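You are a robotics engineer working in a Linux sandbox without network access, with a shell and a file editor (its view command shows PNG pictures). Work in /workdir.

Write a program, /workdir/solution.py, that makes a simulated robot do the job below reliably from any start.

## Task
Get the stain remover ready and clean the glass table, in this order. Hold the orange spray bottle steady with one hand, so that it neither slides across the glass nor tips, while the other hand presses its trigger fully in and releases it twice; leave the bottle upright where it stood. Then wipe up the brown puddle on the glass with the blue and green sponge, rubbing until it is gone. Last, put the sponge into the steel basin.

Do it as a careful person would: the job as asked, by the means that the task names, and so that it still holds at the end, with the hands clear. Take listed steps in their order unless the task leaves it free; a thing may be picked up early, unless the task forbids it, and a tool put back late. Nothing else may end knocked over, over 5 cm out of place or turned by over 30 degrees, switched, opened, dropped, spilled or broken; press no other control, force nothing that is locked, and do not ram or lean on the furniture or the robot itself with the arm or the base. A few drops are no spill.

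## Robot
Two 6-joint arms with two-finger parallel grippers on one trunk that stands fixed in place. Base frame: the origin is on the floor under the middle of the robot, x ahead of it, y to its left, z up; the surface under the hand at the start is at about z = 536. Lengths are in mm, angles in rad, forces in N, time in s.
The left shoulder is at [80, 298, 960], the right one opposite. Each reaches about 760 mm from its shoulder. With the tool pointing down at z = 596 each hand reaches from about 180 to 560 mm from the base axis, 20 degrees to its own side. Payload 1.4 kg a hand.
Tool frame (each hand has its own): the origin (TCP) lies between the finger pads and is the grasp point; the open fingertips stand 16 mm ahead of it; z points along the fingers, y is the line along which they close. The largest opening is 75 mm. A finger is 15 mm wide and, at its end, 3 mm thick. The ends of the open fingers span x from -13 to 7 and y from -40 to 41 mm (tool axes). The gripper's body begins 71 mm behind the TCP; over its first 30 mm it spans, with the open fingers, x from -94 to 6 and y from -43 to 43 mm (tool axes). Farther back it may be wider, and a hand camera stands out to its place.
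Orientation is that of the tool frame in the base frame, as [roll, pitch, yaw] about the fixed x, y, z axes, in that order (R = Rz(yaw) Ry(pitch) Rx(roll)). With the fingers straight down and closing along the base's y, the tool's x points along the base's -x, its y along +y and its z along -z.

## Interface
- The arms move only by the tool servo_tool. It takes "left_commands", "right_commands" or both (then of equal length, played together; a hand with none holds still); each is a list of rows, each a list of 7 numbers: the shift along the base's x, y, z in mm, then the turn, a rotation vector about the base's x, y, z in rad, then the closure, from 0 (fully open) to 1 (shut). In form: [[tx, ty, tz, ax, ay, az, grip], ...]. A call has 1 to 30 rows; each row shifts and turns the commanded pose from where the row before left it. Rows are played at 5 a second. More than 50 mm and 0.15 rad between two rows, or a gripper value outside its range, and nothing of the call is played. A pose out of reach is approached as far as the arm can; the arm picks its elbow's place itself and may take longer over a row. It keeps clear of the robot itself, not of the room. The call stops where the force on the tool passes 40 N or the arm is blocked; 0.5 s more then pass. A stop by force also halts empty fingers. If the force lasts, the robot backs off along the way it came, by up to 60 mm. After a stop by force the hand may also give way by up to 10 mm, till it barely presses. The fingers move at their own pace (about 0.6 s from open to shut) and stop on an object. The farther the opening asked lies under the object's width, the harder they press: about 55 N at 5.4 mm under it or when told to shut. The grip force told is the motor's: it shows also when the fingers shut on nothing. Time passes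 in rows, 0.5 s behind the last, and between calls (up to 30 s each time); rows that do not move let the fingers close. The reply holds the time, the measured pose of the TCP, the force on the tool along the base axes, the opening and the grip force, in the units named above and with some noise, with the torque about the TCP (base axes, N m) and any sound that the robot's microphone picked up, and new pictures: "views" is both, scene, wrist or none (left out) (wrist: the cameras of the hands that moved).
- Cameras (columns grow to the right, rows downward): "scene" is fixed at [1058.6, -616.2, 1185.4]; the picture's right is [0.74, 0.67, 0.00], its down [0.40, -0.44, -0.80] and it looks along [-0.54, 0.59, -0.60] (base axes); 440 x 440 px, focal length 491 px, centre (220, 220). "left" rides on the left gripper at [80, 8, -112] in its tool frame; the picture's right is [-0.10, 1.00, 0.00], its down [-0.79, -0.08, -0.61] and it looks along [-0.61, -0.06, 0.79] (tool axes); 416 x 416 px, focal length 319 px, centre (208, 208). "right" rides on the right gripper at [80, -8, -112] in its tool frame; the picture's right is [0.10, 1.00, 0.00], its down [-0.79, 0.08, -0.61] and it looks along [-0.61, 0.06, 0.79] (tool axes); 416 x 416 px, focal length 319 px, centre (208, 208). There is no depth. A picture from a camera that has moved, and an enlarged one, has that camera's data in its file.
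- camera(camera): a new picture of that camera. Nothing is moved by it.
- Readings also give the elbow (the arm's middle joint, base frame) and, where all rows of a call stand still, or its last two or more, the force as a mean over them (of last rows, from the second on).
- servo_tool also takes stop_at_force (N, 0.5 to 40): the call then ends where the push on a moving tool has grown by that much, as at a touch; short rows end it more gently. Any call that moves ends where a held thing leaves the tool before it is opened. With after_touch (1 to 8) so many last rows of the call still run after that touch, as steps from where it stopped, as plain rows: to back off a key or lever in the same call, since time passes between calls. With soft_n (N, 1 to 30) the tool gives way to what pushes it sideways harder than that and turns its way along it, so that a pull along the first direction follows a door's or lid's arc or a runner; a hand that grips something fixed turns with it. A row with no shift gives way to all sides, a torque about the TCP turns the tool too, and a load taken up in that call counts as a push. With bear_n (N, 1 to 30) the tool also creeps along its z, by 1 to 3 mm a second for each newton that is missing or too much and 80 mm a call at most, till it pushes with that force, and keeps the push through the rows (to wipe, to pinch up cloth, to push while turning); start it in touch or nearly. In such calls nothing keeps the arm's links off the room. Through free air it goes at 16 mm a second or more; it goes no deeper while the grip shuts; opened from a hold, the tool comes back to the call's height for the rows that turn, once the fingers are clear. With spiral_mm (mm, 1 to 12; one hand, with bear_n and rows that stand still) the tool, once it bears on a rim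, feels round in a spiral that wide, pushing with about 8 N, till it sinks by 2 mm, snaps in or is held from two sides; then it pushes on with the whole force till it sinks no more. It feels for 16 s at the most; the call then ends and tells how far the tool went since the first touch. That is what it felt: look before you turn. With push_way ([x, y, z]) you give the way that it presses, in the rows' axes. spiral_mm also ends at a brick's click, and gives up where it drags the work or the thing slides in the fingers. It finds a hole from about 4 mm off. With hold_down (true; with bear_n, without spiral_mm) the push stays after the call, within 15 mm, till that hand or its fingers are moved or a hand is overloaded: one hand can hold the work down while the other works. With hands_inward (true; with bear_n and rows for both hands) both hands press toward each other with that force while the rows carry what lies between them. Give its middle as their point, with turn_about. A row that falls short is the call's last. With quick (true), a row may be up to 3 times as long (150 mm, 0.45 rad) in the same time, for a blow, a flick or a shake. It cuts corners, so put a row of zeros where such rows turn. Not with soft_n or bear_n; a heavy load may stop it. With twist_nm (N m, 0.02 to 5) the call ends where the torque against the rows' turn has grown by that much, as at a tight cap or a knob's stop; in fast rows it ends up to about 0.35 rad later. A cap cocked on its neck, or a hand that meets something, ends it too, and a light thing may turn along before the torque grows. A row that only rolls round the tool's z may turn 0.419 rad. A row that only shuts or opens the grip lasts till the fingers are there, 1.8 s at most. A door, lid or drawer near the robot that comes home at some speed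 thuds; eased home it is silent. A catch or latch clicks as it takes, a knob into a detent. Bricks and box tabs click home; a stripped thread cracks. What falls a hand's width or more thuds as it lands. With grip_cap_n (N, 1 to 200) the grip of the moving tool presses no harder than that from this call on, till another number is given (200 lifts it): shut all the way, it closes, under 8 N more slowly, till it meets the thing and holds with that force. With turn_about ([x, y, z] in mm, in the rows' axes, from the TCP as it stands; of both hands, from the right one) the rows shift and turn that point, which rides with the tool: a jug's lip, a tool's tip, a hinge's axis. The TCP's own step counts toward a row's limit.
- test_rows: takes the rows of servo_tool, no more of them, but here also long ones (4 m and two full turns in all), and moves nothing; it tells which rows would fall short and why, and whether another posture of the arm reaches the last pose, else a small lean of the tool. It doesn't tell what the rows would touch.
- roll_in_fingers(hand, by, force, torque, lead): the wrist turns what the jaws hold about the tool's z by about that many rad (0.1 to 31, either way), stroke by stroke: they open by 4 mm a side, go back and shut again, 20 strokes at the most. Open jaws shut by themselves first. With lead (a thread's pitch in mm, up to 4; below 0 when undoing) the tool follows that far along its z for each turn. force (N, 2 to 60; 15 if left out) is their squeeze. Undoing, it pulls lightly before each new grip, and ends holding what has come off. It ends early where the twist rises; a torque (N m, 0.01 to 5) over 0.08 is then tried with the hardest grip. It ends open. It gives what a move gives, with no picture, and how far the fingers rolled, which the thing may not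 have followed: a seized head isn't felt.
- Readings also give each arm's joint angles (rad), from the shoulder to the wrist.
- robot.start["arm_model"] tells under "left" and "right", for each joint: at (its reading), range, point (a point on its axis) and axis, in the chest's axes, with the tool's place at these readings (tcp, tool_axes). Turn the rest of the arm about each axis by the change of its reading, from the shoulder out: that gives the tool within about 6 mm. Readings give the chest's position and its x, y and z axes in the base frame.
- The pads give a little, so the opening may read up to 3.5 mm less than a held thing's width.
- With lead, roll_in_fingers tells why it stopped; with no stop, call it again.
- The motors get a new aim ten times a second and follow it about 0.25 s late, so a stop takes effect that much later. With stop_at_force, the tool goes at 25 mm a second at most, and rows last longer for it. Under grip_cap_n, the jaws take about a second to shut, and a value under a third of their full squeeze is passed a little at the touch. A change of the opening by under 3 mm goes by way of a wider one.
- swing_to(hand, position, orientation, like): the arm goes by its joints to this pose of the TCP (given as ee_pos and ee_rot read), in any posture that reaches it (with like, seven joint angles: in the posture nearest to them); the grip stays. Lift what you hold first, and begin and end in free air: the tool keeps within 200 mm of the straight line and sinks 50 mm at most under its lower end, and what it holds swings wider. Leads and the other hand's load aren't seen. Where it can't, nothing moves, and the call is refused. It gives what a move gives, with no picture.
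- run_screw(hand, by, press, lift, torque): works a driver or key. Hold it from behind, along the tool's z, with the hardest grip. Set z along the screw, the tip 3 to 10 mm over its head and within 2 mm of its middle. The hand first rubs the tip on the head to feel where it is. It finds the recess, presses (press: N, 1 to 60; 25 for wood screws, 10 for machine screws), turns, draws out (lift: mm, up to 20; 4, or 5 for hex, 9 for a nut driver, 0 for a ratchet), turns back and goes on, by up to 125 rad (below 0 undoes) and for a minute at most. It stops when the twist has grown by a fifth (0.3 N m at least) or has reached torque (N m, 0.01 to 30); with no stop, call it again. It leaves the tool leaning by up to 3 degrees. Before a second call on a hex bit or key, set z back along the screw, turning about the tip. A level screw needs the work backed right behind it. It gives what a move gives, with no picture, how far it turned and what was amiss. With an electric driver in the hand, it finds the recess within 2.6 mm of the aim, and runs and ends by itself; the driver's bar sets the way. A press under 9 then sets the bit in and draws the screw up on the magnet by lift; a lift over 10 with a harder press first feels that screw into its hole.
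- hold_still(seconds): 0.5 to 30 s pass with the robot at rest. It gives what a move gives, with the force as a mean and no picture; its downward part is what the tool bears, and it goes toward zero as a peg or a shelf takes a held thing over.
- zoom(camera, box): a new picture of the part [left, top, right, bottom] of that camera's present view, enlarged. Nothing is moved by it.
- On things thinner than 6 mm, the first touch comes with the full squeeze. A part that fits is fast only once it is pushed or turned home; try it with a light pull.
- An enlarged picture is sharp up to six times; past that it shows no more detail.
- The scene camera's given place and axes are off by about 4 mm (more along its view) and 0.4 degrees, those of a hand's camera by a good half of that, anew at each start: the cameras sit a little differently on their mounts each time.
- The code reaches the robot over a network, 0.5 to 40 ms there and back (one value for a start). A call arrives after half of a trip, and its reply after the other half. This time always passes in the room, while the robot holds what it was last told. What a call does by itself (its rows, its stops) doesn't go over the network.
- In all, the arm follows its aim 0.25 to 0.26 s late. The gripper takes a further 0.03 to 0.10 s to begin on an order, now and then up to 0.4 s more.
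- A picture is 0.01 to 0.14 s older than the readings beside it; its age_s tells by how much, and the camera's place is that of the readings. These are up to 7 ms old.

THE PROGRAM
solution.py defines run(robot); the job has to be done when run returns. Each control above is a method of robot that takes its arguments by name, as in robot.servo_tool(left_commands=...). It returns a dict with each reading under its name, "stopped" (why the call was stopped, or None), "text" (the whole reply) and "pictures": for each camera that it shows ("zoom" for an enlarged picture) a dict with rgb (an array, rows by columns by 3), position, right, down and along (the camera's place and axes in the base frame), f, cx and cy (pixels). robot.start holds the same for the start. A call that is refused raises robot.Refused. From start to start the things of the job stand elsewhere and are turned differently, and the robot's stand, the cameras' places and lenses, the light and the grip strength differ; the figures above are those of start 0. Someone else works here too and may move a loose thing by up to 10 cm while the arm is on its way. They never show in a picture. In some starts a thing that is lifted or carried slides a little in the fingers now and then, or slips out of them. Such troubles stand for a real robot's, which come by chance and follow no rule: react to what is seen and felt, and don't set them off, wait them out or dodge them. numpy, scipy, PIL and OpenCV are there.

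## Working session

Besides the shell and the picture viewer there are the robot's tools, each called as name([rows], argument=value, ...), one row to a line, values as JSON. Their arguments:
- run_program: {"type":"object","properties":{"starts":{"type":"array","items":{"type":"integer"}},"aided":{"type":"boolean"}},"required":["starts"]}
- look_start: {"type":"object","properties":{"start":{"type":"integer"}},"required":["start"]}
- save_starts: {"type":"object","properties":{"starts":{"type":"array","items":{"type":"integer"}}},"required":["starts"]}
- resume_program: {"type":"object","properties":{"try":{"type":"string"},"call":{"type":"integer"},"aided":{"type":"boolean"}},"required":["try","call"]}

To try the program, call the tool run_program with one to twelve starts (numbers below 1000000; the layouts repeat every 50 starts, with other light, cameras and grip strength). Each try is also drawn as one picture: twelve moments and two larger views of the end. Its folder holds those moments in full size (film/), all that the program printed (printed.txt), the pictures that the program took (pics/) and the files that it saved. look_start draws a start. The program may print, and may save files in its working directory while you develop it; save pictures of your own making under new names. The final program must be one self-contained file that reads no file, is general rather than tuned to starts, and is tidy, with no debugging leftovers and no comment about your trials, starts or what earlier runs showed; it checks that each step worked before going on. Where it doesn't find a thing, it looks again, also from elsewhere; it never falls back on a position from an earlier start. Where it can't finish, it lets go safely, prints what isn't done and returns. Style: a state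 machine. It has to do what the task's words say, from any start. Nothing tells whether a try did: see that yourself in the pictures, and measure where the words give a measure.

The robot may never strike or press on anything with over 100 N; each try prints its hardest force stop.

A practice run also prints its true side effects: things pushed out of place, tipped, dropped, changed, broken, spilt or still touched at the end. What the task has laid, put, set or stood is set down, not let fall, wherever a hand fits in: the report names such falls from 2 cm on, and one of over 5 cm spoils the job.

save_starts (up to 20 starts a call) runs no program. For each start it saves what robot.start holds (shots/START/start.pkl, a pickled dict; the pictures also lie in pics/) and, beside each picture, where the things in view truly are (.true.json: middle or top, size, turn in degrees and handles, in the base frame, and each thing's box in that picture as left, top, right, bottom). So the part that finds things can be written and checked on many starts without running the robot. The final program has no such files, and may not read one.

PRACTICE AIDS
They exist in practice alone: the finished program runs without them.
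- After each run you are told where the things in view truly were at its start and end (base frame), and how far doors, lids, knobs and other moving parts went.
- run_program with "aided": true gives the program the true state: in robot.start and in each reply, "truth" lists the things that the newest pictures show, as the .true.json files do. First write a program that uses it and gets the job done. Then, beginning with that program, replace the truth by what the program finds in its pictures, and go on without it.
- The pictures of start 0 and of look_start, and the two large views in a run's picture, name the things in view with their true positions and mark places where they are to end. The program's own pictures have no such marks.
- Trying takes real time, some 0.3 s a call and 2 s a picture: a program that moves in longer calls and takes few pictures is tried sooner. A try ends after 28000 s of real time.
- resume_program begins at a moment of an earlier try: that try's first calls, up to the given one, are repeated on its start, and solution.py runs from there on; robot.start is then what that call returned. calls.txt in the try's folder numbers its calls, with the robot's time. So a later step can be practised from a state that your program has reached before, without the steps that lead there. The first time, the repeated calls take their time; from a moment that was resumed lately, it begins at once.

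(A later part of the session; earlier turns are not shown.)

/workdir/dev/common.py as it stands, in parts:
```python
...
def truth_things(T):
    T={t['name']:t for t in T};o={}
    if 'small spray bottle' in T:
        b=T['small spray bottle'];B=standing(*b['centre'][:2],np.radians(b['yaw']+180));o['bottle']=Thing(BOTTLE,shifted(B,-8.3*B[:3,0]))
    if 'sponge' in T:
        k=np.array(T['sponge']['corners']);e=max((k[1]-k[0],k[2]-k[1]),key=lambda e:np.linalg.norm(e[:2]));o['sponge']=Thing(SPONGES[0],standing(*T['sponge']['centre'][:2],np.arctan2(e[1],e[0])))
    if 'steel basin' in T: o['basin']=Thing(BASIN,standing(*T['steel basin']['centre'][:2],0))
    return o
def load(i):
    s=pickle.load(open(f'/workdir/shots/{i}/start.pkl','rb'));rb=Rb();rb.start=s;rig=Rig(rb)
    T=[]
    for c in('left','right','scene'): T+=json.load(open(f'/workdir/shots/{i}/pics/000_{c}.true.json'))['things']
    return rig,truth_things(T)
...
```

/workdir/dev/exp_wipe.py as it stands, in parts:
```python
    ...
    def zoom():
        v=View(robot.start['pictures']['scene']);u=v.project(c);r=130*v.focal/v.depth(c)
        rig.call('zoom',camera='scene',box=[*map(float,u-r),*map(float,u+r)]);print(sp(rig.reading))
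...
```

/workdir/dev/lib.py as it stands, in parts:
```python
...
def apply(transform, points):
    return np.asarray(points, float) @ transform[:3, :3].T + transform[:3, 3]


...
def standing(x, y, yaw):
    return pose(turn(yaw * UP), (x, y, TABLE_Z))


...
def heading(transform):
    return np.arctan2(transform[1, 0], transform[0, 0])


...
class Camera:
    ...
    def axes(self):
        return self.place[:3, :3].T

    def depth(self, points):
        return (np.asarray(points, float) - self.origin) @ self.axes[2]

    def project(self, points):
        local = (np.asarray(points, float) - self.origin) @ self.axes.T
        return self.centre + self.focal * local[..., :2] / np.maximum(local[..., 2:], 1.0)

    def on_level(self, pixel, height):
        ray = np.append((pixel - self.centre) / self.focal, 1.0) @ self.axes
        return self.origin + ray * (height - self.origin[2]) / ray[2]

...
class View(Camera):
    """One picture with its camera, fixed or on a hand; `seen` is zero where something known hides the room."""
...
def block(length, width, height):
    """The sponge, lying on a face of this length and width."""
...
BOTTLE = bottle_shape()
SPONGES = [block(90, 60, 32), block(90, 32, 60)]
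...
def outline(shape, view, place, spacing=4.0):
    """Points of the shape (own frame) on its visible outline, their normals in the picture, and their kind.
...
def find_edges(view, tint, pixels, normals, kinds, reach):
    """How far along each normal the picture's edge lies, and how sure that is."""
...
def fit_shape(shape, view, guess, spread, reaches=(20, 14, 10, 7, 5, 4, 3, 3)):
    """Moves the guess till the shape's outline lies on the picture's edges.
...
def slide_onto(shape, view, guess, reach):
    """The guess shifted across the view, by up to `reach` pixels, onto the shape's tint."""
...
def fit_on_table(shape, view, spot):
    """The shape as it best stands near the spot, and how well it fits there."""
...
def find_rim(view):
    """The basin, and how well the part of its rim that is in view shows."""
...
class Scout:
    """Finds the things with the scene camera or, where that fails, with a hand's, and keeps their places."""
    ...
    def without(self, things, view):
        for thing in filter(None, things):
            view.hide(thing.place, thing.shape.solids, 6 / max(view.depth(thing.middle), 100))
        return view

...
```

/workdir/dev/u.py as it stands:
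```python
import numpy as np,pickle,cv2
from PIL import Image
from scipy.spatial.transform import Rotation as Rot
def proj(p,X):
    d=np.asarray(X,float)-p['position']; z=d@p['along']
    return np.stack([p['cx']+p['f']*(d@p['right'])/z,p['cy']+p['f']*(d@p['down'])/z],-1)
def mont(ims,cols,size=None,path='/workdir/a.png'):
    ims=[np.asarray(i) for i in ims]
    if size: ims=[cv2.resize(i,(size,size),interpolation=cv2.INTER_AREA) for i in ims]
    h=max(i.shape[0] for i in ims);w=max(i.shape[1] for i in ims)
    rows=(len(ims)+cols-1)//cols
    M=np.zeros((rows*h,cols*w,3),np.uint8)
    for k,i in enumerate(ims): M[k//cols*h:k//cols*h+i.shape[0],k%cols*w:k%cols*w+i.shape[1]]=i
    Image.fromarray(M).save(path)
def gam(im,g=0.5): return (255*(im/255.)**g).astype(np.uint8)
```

run_program(starts=[0,1,2,3,4,5,6,7,8,9,10,11], aided=true)

```text
start 0: the program ran to its end; ended at 4 s after 6 calls; force stops 0; side effects: sponge was laid on the spill, not wiped over it; picture: runs/018_start0/film.png
truly, at the start (base frame, mm): small spray bottle middle [575.0, 165.0, 648.0], turned -177.0 degrees; small spray bottle trigger middle [605.0, 167.0, 716.0], turned to -0.0 degrees (shut 0.0, open 20.0); sponge middle [509.0, 298.0, 552.0]; steel basin middle [723.0, -215.0, 575.0], turned 119.0 degrees
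truly, at the end (base frame, mm): small spray bottle middle [575.0, 165.0, 648.0], turned -177.0 degrees; small spray bottle trigger middle [605.0, 167.0, 716.0], turned to -0.0 degrees (shut 0.0, open 20.0); sponge middle [509.0, 298.0, 552.0]; steel basin middle [723.0, -215.0, 575.0], turned 119.0 degrees
truly, parts that move: small spray bottle trigger turns from 0 (shut) to 20 (open) degrees: -0 at the start, -0 to -0 on the way, -0 at the end

start 1: the program ran to its end; ended at 5 s after 6 calls; force stops 0; side effects: sponge was laid on the spill, not wiped over it; picture: runs/018_start1/film.png
truly, at the start (base frame, mm): small spray bottle middle [434.0, -18.0, 648.0], turned 135.0 degrees; small spray bottle trigger middle [456.0, -40.0, 716.0], turned to -0.0 degrees (shut 0.0, open 20.0); sponge middle [524.0, 149.0, 552.0]; steel basin middle [487.0, -317.0, 575.0], turned -162.0 degrees
truly, at the end (base frame, mm): small spray bottle middle [434.0, -18.0, 648.0], turned 135.0 degrees; small spray bottle trigger middle [456.0, -40.0, 716.0], turned to -0.0 degrees (shut 0.0, open 20.0); sponge middle [524.0, 149.0, 552.0]; steel basin middle [487.0, -317.0, 575.0], turned -162.0 degrees
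truly, parts that move: small spray bottle trigger turns from 0 (shut) to 20 (open) degrees: -0 at the start, -0 to -0 on the way, -0 at the end

start 2: the program ran to its end; ended at 5 s after 6 calls; force stops 0; side effects: sponge was laid on the spill, not wiped over it; picture: runs/018_start2/film.png
truly, at the start (base frame, mm): small spray bottle middle [602.0, 59.0, 648.0], turned 176.0 degrees; small spray bottle trigger middle [633.0, 57.0, 716.0], turned to -0.0 degrees (shut 0.0, open 20.0); sponge middle [578.0, 272.0, 552.0]; steel basin middle [570.0, -215.0, 575.0], turned 32.0 degrees
truly, at the end (base frame, mm): small spray bottle middle [602.0, 59.0, 648.0], turned 176.0 degrees; small spray bottle trigger middle [633.0, 57.0, 716.0], turned to -0.0 degrees (shut 0.0, open 20.0); sponge middle [578.0, 272.0, 552.0]; steel basin middle [570.0, -215.0, 575.0], turned 32.0 degrees
truly, parts that move: small spray bottle trigger turns from 0 (shut) to 20 (open) degrees: -0 at the start, -0 to -0 on the way, -0 at the end

start 3: the program ran to its end; ended at 4 s after 6 calls; force stops 0; side effects: sponge was laid on the spill, not wiped over it; picture: runs/018_start3/film.png
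truly, at the start (base frame, mm): small spray bottle middle [479.0, -30.0, 648.0], turned 169.0 degrees; small spray bottle trigger middle [509.0, -36.0, 716.0], turned to -0.0 degrees (shut 0.0, open 20.0); sponge middle [553.0, 191.0, 552.0]; steel basin middle [530.0, -336.0, 575.0], turned -67.0 degrees
truly, at the end (base frame, mm): small spray bottle middle [479.0, -30.0, 648.0], turned 169.0 degrees; small spray bottle trigger middle [509.0, -36.0, 716.0], turned to -0.0 degrees (shut 0.0, open 20.0); sponge middle [553.0, 191.0, 552.0]; steel basin middle [530.0, -336.0, 575.0], turned -67.0 degrees
truly, parts that move: small spray bottle trigger turns from 0 (shut) to 20 (open) degrees: -0 at the start, -0 to -0 on the way, -0 at the end

start 4: the program ran to its end; ended at 4 s after 6 calls; force stops 0; side effects: sponge was laid on the spill, not wiped over it; picture: runs/018_start4/film.png
truly, at the start (base frame, mm): small spray bottle middle [534.0, -51.0, 648.0], turned 15.0 degrees; small spray bottle trigger middle [505.0, -59.0, 716.0], turned to -0.0 degrees (shut 0.0, open 20.0); sponge middle [492.0, 289.0, 552.0]; steel basin middle [508.0, -353.0, 575.0], turned -135.0 degrees
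truly, at the end (base frame, mm): small spray bottle middle [534.0, -51.0, 648.0], turned 15.0 degrees; small spray bottle trigger middle [505.0, -59.0, 716.0], turned to -0.0 degrees (shut 0.0, open 20.0); sponge middle [492.0, 289.0, 552.0]; steel basin middle [508.0, -353.0, 575.0], turned -135.0 degrees
truly, parts that move: small spray bottle trigger turns from 0 (shut) to 20 (open) degrees: -0 at the start, -0 to -0 on the way, -0 at the end

start 5: the program ran to its end; ended at 4 s after 6 calls; force stops 0; side effects: sponge was laid on the spill, not wiped over it; picture: runs/018_start5/film.png
truly, at the start (base frame, mm): small spray bottle middle [508.0, -33.0, 648.0], turned -51.0 degrees; small spray bottle trigger middle [489.0, -9.0, 716.0], turned to -0.0 degrees (shut 0.0, open 20.0); sponge middle [537.0, 186.0, 552.0]; steel basin middle [678.0, -243.0, 575.0], turned 69.0 degrees
truly, at the end (base frame, mm): small spray bottle middle [508.0, -33.0, 648.0], turned -51.0 degrees; small spray bottle trigger middle [489.0, -9.0, 716.0], turned to -0.0 degrees (shut 0.0, open 20.0); sponge middle [537.0, 186.0, 552.0]; steel basin middle [678.0, -243.0, 575.0], turned 69.0 degrees
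truly, parts that move: small spray bottle trigger turns from 0 (shut) to 20 (open) degrees: -0 at the start, -0 to -0 on the way, -0 at the end

start 6: the program ran to its end; ended at 4 s after 6 calls; force stops 0; side effects: sponge was laid on the spill, not wiped over it; picture: runs/018_start6/film.png
truly, at the start (base frame, mm): small spray bottle middle [565.0, -3.0, 648.0], turned 93.0 degrees; small spray bottle trigger middle [566.0, -33.0, 716.0], turned to -0.0 degrees (shut 0.0, open 20.0); sponge middle [568.0, 272.0, 552.0]; steel basin middle [740.0, -244.0, 575.0], turned -120.0 degrees
truly, at the end (base frame, mm): small spray bottle middle [565.0, -3.0, 648.0], turned 93.0 degrees; small spray bottle trigger middle [566.0, -33.0, 716.0], turned to -0.0 degrees (shut 0.0, open 20.0); sponge middle [568.0, 272.0, 552.0]; steel basin middle [740.0, -244.0, 575.0], turned -120.0 degrees
truly, parts that move: small spray bottle trigger turns from 0 (shut) to 20 (open) degrees: -0 at the start, -0 to -0 on the way, -0 at the end

start 7: the program ran to its end; ended at 4 s after 6 calls; force stops 0; side effects: sponge was laid on the spill, not wiped over it; picture: runs/018_start7/film.png
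truly, at the start (base frame, mm): small spray bottle middle [518.0, -47.0, 648.0], turned -125.0 degrees; small spray bottle trigger middle [536.0, -22.0, 716.0], turned to -0.0 degrees (shut 0.0, open 20.0); sponge middle [531.0, 223.0, 552.0]; steel basin middle [658.0, -276.0, 575.0], turned 48.0 degrees
truly, at the end (base frame, mm): small spray bottle middle [518.0, -47.0, 648.0], turned -125.0 degrees; small spray bottle trigger middle [536.0, -22.0, 716.0], turned to -0.0 degrees (shut 0.0, open 20.0); sponge middle [531.0, 223.0, 552.0]; steel basin middle [658.0, -276.0, 575.0], turned 48.0 degrees
truly, parts that move: small spray bottle trigger turns from 0 (shut) to 20 (open) degrees: -0 at the start, -0 to -0 on the way, -0 at the end

start 8: the program ran to its end; ended at 4 s after 6 calls; force stops 0; side effects: sponge was laid on the spill, not wiped over it; picture: runs/018_start8/film.png
truly, at the start (base frame, mm): small spray bottle middle [587.0, 7.0, 648.0], turned -170.0 degrees; small spray bottle trigger middle [617.0, 12.0, 716.0], turned to -0.0 degrees (shut 0.0, open 20.0); sponge middle [344.0, 296.0, 552.0]; steel basin middle [503.0, -291.0, 575.0], turned -65.0 degrees
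truly, at the end (base frame, mm): small spray bottle middle [587.0, 7.0, 648.0], turned -170.0 degrees; small spray bottle trigger middle [617.0, 12.0, 716.0], turned to -0.0 degrees (shut 0.0, open 20.0); sponge middle [344.0, 296.0, 552.0]; steel basin middle [503.0, -291.0, 575.0], turned -65.0 degrees
truly, parts that move: small spray bottle trigger turns from 0 (shut) to 20 (open) degrees: -0 at the start, -0 to -0 on the way, -0 at the end

start 9: the program ran to its end; ended at 4 s after 6 calls; force stops 0; side effects: sponge was laid on the spill, not wiped over it; picture: runs/018_start9/film.png
truly, at the start (base frame, mm): small spray bottle middle [597.0, 39.0, 648.0], turned 55.0 degrees; small spray bottle trigger middle [579.0, 14.0, 716.0], turned to -0.0 degrees (shut 0.0, open 20.0); sponge middle [482.0, 255.0, 552.0]; steel basin middle [467.0, -302.0, 575.0], turned -13.0 degrees
truly, at the end (base frame, mm): small spray bottle middle [597.0, 39.0, 648.0], turned 55.0 degrees; small spray bottle trigger middle [579.0, 14.0, 716.0], turned to -0.0 degrees (shut 0.0, open 20.0); sponge middle [482.0, 255.0, 552.0]; steel basin middle [467.0, -302.0, 575.0], turned -13.0 degrees
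truly, parts that move: small spray bottle trigger turns from 0 (shut) to 20 (open) degrees: -0 at the start, -0 to -0 on the way, -0 at the end

start 10: the program ran to its end; ended at 4 s after 6 calls; force stops 0; side effects: sponge was laid on the spill, not wiped over it; picture: runs/018_start10/film.png
truly, at the start (base frame, mm): small spray bottle middle [459.0, 33.0, 648.0], turned -138.0 degrees; small spray bottle trigger middle [482.0, 53.0, 716.0], turned to -0.0 degrees (shut 0.0, open 20.0); sponge middle [560.0, 197.0, 552.0]; steel basin middle [619.0, -243.0, 575.0], turned 119.0 degrees
truly, at the end (base frame, mm): small spray bottle middle [459.0, 33.0, 648.0], turned -138.0 degrees; small spray bottle trigger middle [482.0, 53.0, 716.0], turned to -0.0 degrees (shut 0.0, open 20.0); sponge middle [560.0, 197.0, 552.0]; steel basin middle [619.0, -243.0, 575.0], turned 119.0 degrees
truly, parts that move: small spray bottle trigger turns from 0 (shut) to 20 (open) degrees: -0 at the start, -0 to -0 on the way, -0 at the end

start 11: the program ran to its end; ended at 4 s after 6 calls; force stops 0; side effects: sponge was laid on the spill, not wiped over it; picture: runs/018_start11/film.png
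truly, at the start (base frame, mm): small spray bottle middle [489.0, 36.0, 648.0], turned -26.0 degrees; small spray bottle trigger middle [462.0, 49.0, 716.0], turned to -0.0 degrees (shut 0.0, open 20.0); sponge middle [404.0, 296.0, 552.0]; steel basin middle [525.0, -327.0, 575.0], turned -136.0 degrees
truly, at the end (base frame, mm): small spray bottle middle [489.0, 36.0, 648.0], turned -26.0 degrees; small spray bottle trigger middle [462.0, 49.0, 716.0], turned to -0.0 degrees (shut 0.0, open 20.0); sponge middle [404.0, 296.0, 552.0]; steel basin middle [525.0, -327.0, 575.0], turned -136.0 degrees
truly, parts that move: small spray bottle trigger turns from 0 (shut) to 20 (open) degrees: -0 at the start, -0 to -0 on the way, -0 at the end
```

```bash
cd /workdir/dev; cat > t.py <<'EOF'
from common import *
from scipy.optimize import minimize
np.set_printoptions(precision=1)
for i in range(12):
    D=pickle.load(open(f'../runs/018_start{i}/zoom.pkl','rb'));T=truth_things(D['truth']);v=View(D['sponge'],True);Scout(None).without([T['bottle']],v)
    G=slide_onto(SPONGES[0],v,T['sponge'].place,40);m=v.on_level(v.project(apply(G,(0,0,16))),552);G=standing(*m[:2],heading(G))
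    best=[]
    for L,W,H in itertools.product((90,92,94,96),(60,62,64),(30,32,34)):
        sh=block(L,W,H);P,f=fit_shape(sh,v,G,np.array([12,12,.1,.002,.002,.1]),(8,5,3,3))
        pts,n,k=outline(sh,v,P);o,w=find_edges(v,sh.tint,v.project(apply(P,pts)),n,k,6)
        best.append((round(float(np.minimum(abs(o),3).mean()),2),L,W,H))
    s=[t for t in D['truth'] if t['name']=='sponge'][0];k=np.array(s['corners'])
    print(i,sorted(best)[:3],(P-T['sponge'].place)[:2,3],np.linalg.norm((k-np.roll(k,1,0))[:,:2],axis=1),s['top_z'],round(v.depth(P[:3,3])),round(np.degrees(np.arcsin(-v.axes[2,2]))))
    vb=View(D['basin'],True);Scout(None).without([T['bottle']],vb);b,sc=find_rim(vb);vv=View(D['bottle'],True);bt,bs=fit_on_table(BOTTLE,vv,T['bottle'].place[:3,3])
    print('      basin',(b.place-T['basin'].place)[:2,3],round(sc,2),'bottle',(bt.place-T['bottle'].place)[:2,3],round(bs,2),'cam',v.origin)
EOF
python3 t.py
```

```text
0 [(0.19, 92, 64, 30), (0.19, 94, 64, 30), (0.19, 96, 64, 30)] [ 4.6 -7.3] [60.2 89.6 60.2 89.6] 568.0 1220 37
      basin [ 5. -3.] 0.76 bottle [0.7 1.4] 0.82 cam [1058.6 -616.2 1185.4]
1 [(0.28, 94, 64, 34), (0.7, 96, 64, 34), (0.8, 90, 64, 34)] [-4.   1.4] [89.1 60.7 90.3 59.8] 568.0 834 47
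      basin [-7. -1.] 0.76 bottle [-6.7  0.2] 0.86 cam [ 800.9  391.5 1338.5]
2 [(0.23, 94, 64, 32), (0.3, 94, 62, 34), (0.34, 96, 64, 32)] [0.6 2.1] [60.3 89.4 59.7 90.1] 568.0 1487 51
      basin [-2.  5.] 0.71 bottle [-0.4  7.2] 0.86 cam [ 835.2 -728.2 1637.8]
3 [(0.63, 96, 64, 32), (0.63, 96, 64, 34), (0.75, 94, 64, 34)] [1.2 4.8] [89.  59.5 89.9 59.9] 568.0 759 34
      basin [-6. -2.] 0.77 bottle [-2.   2.6] 0.9 cam [ 987.2  459.8 1169.3]
4 [(0.39, 94, 64, 30), (0.49, 94, 62, 32), (0.71, 92, 62, 32)] [-1.2 -8.2] [59.6 89.7 60.5 89.3] 568.0 1174 52
      basin [ 0. -1.] 0.7 bottle [-1.6 -2.5] 0.89 cam [ 664.1 -601.1 1368.1]
5 [(0.29, 94, 62, 34), (0.33, 94, 64, 32), (0.72, 96, 64, 32)] [6. 9.] [89.9 60.2 90.4 59.4] 568.0 1240 37
      basin [4. 9.] 0.83 bottle [0.7 5.6] 0.84 cam [1321.1  576.5 1479.9]
6 [(0.36, 94, 62, 34), (0.42, 94, 64, 32), (0.51, 94, 64, 30)] [ 3.4 -3.8] [89.1 59.4 89.8 60.1] 568.0 1157 57
      basin [ 0. -2.] 0.68 bottle [ 1. -3.] 0.87 cam [1079.4 -284.3 1462.2]
7 [(0.51, 92, 64, 34), (0.52, 94, 64, 32), (0.7, 96, 64, 32)] [0.4 2.7] [60. 89. 60. 89.] 568.0 1032 36
      basin [4. 2.] 0.57 bottle [2.9 0.8] 0.85 cam [1255.4 -200.2 1197.7]
8 [(0.26, 94, 64, 30), (0.36, 94, 62, 32), (0.5, 94, 60, 34)] [ 2.2 -9.2] [60.  89.7 59.2 89.2] 568.0 1574 45
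      basin [-5. -9.] 0.68 bottle [-1.1 -7.8] 0.87 cam [1044.1 -771.1 1513.1]
9 [(0.22, 94, 62, 34), (0.28, 94, 64, 32), (0.58, 94, 64, 30)] [ 0.7 -0.4] [60.4 89.  59.9 89.9] 568.0 1455 57
      basin [3. 6.] 0.65 bottle [-1.3  3.7] 0.85 cam [ 954.6 -518.8 1721. ]
10 [(0.4, 92, 64, 34), (0.6, 94, 64, 32), (0.67, 94, 64, 34)] [-0.7  1.6] [59.9 89.9 60.4 88.5] 568.0 1068 40
      basin [3. 5.] 0.55 bottle [ 0.4 -1.2] 0.8 cam [1063.  -483.3 1233.5]
11 [(0.4, 96, 64, 32), (0.5, 94, 64, 32), (0.65, 94, 62, 34)] [-7.7  8.2] [89.  60.  89.8 60.6] 568.0 1223 47
      basin [-9.  3.] 0.65 bottle [-4.9  9.6] 0.52 cam [ 105.3 -643.7 1330. ]
```

```bash
cd /workdir; ls; wc -l src/*; cat build.sh; cat src/00_head* src/10_geometry* src/20_arm*
```

```text
__pycache__
a.png
build.sh
dev
m0.png
m1.png
m2.png
pics
rect.py
runs
shots
solution.py
src
start0
summ.py
    7 src/00_head.py
   92 src/10_geometry.py
  185 src/20_arm.py
  329 src/30_vision.py
  142 src/40_finding.py
  241 src/50_motion.py
  124 src/60_grasps.py
  131 src/62_sponge.py
  154 src/65_scout.py
  298 src/70_job.py
 1703 total
#!/bin/bash
cd /workdir; cat "$@" > solution.py; python3 -m py_compile solution.py
"""Prime a spray bottle with two hands, wipe up a puddle with a sponge and put the sponge into a basin.

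The scene camera finds the things. Each hand then homes in with its own camera by fitting the thing's outline,
which also tells how far the soft arm lies from where it reads. The job itself is the state machine `Job`.
Lengths are in mm, angles in rad and forces in N, in the robot's base frame unless told otherwise.
"""

import collections
import contextlib
import enum
import functools
import itertools
import operator
from dataclasses import dataclass, replace

import cv2
import numpy as np
from scipy.optimize import least_squares
from scipy.spatial import ConvexHull
from scipy.spatial.distance import cdist
from scipy.spatial.transform import Rotation

TABLE_Z = 536.0
X, Y, UP = np.eye(3)
last = operator.itemgetter(-1)


# --------------------------------------------------------------------------- geometry

def pose(rotation=None, position=(0, 0, 0)):
    """A 4 x 4 rigid transform."""
    result = np.eye(4)
    if rotation is not None:
        result[:3, :3] = rotation
    result[:3, 3] = position
    return result


def turn(vector):
    return Rotation.from_rotvec(np.asarray(vector, float)).as_matrix()


def turn_between(first, second):
    """The rotation vector that takes the first pose's axes to the second's."""
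    return Rotation.from_matrix(second[:3, :3] @ first[:3, :3].T).as_rotvec()


def tool_axes(z, x):
    return np.column_stack([x, np.cross(z, x), z])


def apply(transform, points):
    return np.asarray(points, float) @ transform[:3, :3].T + transform[:3, 3]


def shifted(transform, offset):
    return pose(transform[:3, :3], transform[:3, 3] + offset)


def backed(tool, distance):
    """The tool pose drawn back along its fingers."""
    return shifted(tool, -distance * tool[:3, 2])


def raised(transform, height):
    return shifted(transform, height * UP)


def standing(x, y, yaw):
    return pose(turn(yaw * UP), (x, y, TABLE_Z))


def pointing_down(position, yaw=0.0):
    return pose(turn(yaw * UP) @ tool_axes(-UP, -X), position)


def levelled(place, pivot):
    """Where a thing stands on the table, if it shows at this place to a camera that leans about the pivot."""
    upright = pose(turn(np.cross(place[:3, 2], UP)), pivot) @ shifted(place, -pivot)
    return standing(*upright[:2, 3], heading(upright))


def heading(transform):
    return np.arctan2(transform[1, 0], transform[0, 0])


def between(first, second, share):
    return pose(turn(share * turn_between(first, second)) @ first[:3, :3],
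                first[:3, 3] + share * (second[:3, 3] - first[:3, 3]))


def distance(first, second):
    return float(np.linalg.norm(first[:3, 3] - second[:3, 3]))


def angle(first, second):
    return float(np.linalg.norm(turn_between(first, second)))


# --------------------------------------------------------------------------- arm model

JOINTS = [0, 1, 3, 4, 5, 6]
OPEN = 75.0


def hand_balls(opening, side):
    """Balls (x, y, z, radius) that cover a hand, in its tool frame; the first four are the fingertips."""
    finger = [(1, 2, 10, 7), (-4, 3, -4, 11), (-4, 6, -26, 12), (-26, 6, -28, 12),
              (-8, 14, -55, 17), (-42, 14, -56, 17), (-78, 14, -62, 17)]
    balls = [(x, s * (opening / 2 + y), z, r) for x, y, z, r in finger for s in (-1, 1)]
    balls += [(x, y, -82, 20) for x in (-12, -44, -76) for y in (-25, 25)]
    balls += [(-44, 0, -115, 32), (-82, 0, -104, 18), (-44, 0, -160, 35),
              (15, 0, -128, 10), (48, 4 * side, -127, 12), (85, 8 * side, -126, 19)]
    return np.array(balls, float)


class Arm:
    """Closed-form kinematics of one arm: base yaw, three pitch joints, wrist yaw and roll."""

    UPPER, FORE, FORE_BEND = 264.0, 252.2, np.arctan2(60, 245)
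    SHOULDER, LINK, WRIST = 20.0, 74.0, np.array([-44.0, 0.0, -166.3])

    def __init__(self, start, name):
        model = start["arm_model"][name]
        self.side = 1 if name == "left" else -1
        self.low, self.high = np.array(model["range"])[JOINTS].T
        self.root = np.array(start["chest position"]) + [*model["point"][0][:2], 0.0]

    def solve(self, tool):
        """The joint angles for a tool pose, and the room (rad) left to limits and full stretch."""
        x, z = tool[:3, 0], tool[:3, 2]
        wrist = apply(tool, self.WRIST) - self.root
        azimuth = np.arctan2(wrist[1], wrist[0])
        out = np.array([np.cos(azimuth), np.sin(azimuth), 0.0])
        pitch = np.arctan2(-z[2], z @ out)
        yaw = np.arcsin(np.clip(z[1] * out[0] - z[0] * out[1], -1, 1))
        reach = np.hypot(wrist[0], wrist[1]) - self.SHOULDER - self.LINK * np.cos(pitch)
        rise = wrist[2] + self.LINK * np.sin(pitch)
        span = np.hypot(reach, rise)
        a, b = self.UPPER, self.FORE
        shoulder = np.pi / 2 - np.arctan2(rise, reach) - np.arccos(
            np.clip((a * a + span * span - b * b) / (2 * a * span), -1, 1))
        elbow = self.FORE_BEND + np.arccos(np.clip((span * span - a * a - b * b) / (2 * a * b), -1, 1))
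        under = -np.sin(pitch) * out - np.cos(pitch) * UP
        roll = np.arctan2(np.cross(under, x) @ z, under @ x)
        q = np.array([-self.side * azimuth, shoulder, elbow, pitch - shoulder - elbow + np.pi / 2,
                      np.pi / 2 + self.side * yaw, -self.side * roll])
        room = min((q - self.low).min(), (self.high - q).min(), (a + b - span) / 100, 1.45 - abs(yaw))
        return q, room

    def nearest(self, tool):
        """The joint angles for a tool pose, which may lean a little at the edge of the reach; else None."""
        q, room = self.solve(tool)
        if room > 0.01:
            return q

        def misfit(trial):
            reached = self.tool(trial)
            return np.concatenate([reached[:3, 3] - tool[:3, 3], 40 * turn_between(reached, tool)])

        low, high = self.low + 0.01, self.high - 0.01
        low[2] = self.FORE_BEND + 0.13
        fit = least_squares(misfit, np.clip(q, low, high), bounds=(low, high))
        return fit.x if np.linalg.norm(fit.fun) < 4 else None

    def chain(self, q):
        """The tool pose, and the shoulder, elbow, forearm corner, wrist motors as points."""
        azimuth = -self.side * q[0]
        out = np.array([np.cos(azimuth), np.sin(azimuth), 0.0])
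        left = np.array([-out[1], out[0], 0.0])

        def along(pitch):
            return np.cos(pitch) * out - np.sin(pitch) * UP

        fore = q[1] + q[2] - np.pi / 2
        pitch, yaw, roll = fore + q[3], self.side * (q[4] - np.pi / 2), -self.side * q[5]
        shoulder = self.root + self.SHOULDER * out
        elbow = shoulder + self.UPPER * along(q[1] - np.pi / 2)
        bend = elbow + self.FORE * along(fore - self.FORE_BEND)
        wrist = bend + self.LINK * along(pitch)
        z, under = np.cos(yaw) * along(pitch) + np.sin(yaw) * left, along(pitch + np.pi / 2)
        axes = tool_axes(z, np.cos(roll) * under + np.sin(roll) * np.cross(z, under))
        corner = bend - 200 * along(fore)
        return pose(axes, wrist - axes @ self.WRIST), (shoulder, elbow, corner, bend, wrist - 40 * under)

    def tool(self, q):
        return self.chain(q)[0]

    def inward(self, place):
        """The level direction from this place toward the shoulder."""
        way = (self.root - place[:3, 3]) * [1, 1, 0]
        return way / np.linalg.norm(way)

    def balls(self, q, opening=OPEN, load=None):
        """Balls that cover the hand, what it holds (given in the tool frame) and the links."""
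        tool, (shoulder, elbow, corner, bend, motor) = self.chain(q)
        hand = hand_balls(opening, self.side)
        if load is not None:
            hand = np.vstack([hand, load])
        links = [(*motor, 40), (*bend, 46), (*elbow, 52)]
        links += [(*(bend + s * (corner - bend)), 40) for s in (0.25, 0.5, 0.75, 1.0)]
        links += [(*(elbow + s * (shoulder - elbow)), 48) for s in (0.25, 0.5)]
        return np.vstack([placed(tool, hand), links])


def placed(transform, balls):
    return np.column_stack([apply(transform, balls[:, :3]), balls[:, 3]])


def gaps(balls, obstacles):
    """How far each obstacle ball is from the nearest of these balls."""
    return (cdist(balls[:, :3], obstacles[:, :3]) - balls[:, None, 3]).min(0) - obstacles[:, 3]


def clearances(balls, obstacles):
    """The room to each obstacle ball, and then to the table, its sides and the robot's chest and column."""
    centres, radii = balls[:, :3], balls[:, 3]
    table = centres[:, 2] - TABLE_Z
    sides = 560 - np.abs(centres[:, 1])
    chest = np.linalg.norm(np.maximum(np.abs(centres - (20, 0, 838)) - (150, 430, 38), 0), axis=1)
    column = np.hypot(centres[:, 0], centres[:, 1]) - 85
    return np.concatenate([gaps(balls, obstacles), [(room - radii).min() for room in (table, sides, chest, column)]])


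def unblocked(eye, points, balls):
    """Which points show from the eye past these balls."""
    rays, centres = points - eye, balls[:, :3] - eye
    outside = np.linalg.norm(centres, axis=1) > balls[:, 3] + 5
    shares = np.clip(rays @ centres.T / (rays ** 2).sum(1)[:, None], 0, 1)
    misses = np.linalg.norm(shares[..., None] * rays[:, None] - centres, axis=2)
    return ~((misses < balls[:, 3]) & outside).any(1)


def plan_route(arm, begin, end, obstacles, opening, load, margin=25.0):
    """Joint angles in small steps from begin to end that keep clear of the obstacles, or None.

    An obstacle that is nearer than the margin to an end of the route may be that near close to this end.
    """
    def clearance(q):
        return clearances(arm.balls(q, opening, load), obstacles)

    def leg(first, second):
        steps = int(np.abs(second - first).max() / 0.04) + 1
        return [first + (second - first) * k / steps for k in range(1, steps + 1)]

    ends = [(arm.tool(q), clearance(q)) for q in (begin, end)]

    def is_clear(q):
        tool = arm.tool(q)
        needed = np.min([room - 2 + 0.15 * distance(tool, at) for at, room in ends], axis=0)
        return (clearance(q) >= np.minimum(needed, margin)).all()

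    def near(tool, height, inwards):
        for inward in inwards:
            q, room = arm.solve(shifted(tool, height * UP + inward * arm.inward(tool)))
            if room > 0.03:
                return [q]
        return []

    def over(*heights):
        return [q for (at, _), height in zip(ends, heights) if height for q in near(at, height, (0, 40, 80))]

    def detours():
        yield from (over(*heights) for heights in ((0, 0), (0, 60), (60, 0), (60, 60)))
        if load is not None:
            for inward, shares in itertools.product((50, -50, 100, -100, 150), ([0.5], [0.25, 0.75])):
                yield [q for s in shares for q in near(arm.tool(begin + s * (end - begin)), 0, [inward])]
        yield from (over(*heights) for heights in ((0, 130), (130, 0), (130, 130), (220, 220), (300, 300)))
        chance = np.random.default_rng(0)
        for attempt in range(400):
            spread = 0.2 + attempt / 600
            shares = [0.5] if attempt % 2 else [0.25, 0.75]
            yield [np.clip(begin + s * (end - begin) + chance.normal(0, spread, 6), arm.low + 0.15, arm.high - 0.15)
                   for s in shares]

    for stops in detours():
        if any(arm.solve(arm.tool(q))[1] < 0.02 or not is_clear(q) for q in stops):
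            continue
        path = [q for a, b in itertools.pairwise([begin, *stops, end]) for q in leg(a, b)]
        if all(is_clear(q) for q in path[::2]) and all(is_clear(q) for q in path[1::2]):
            return path
    return None
```

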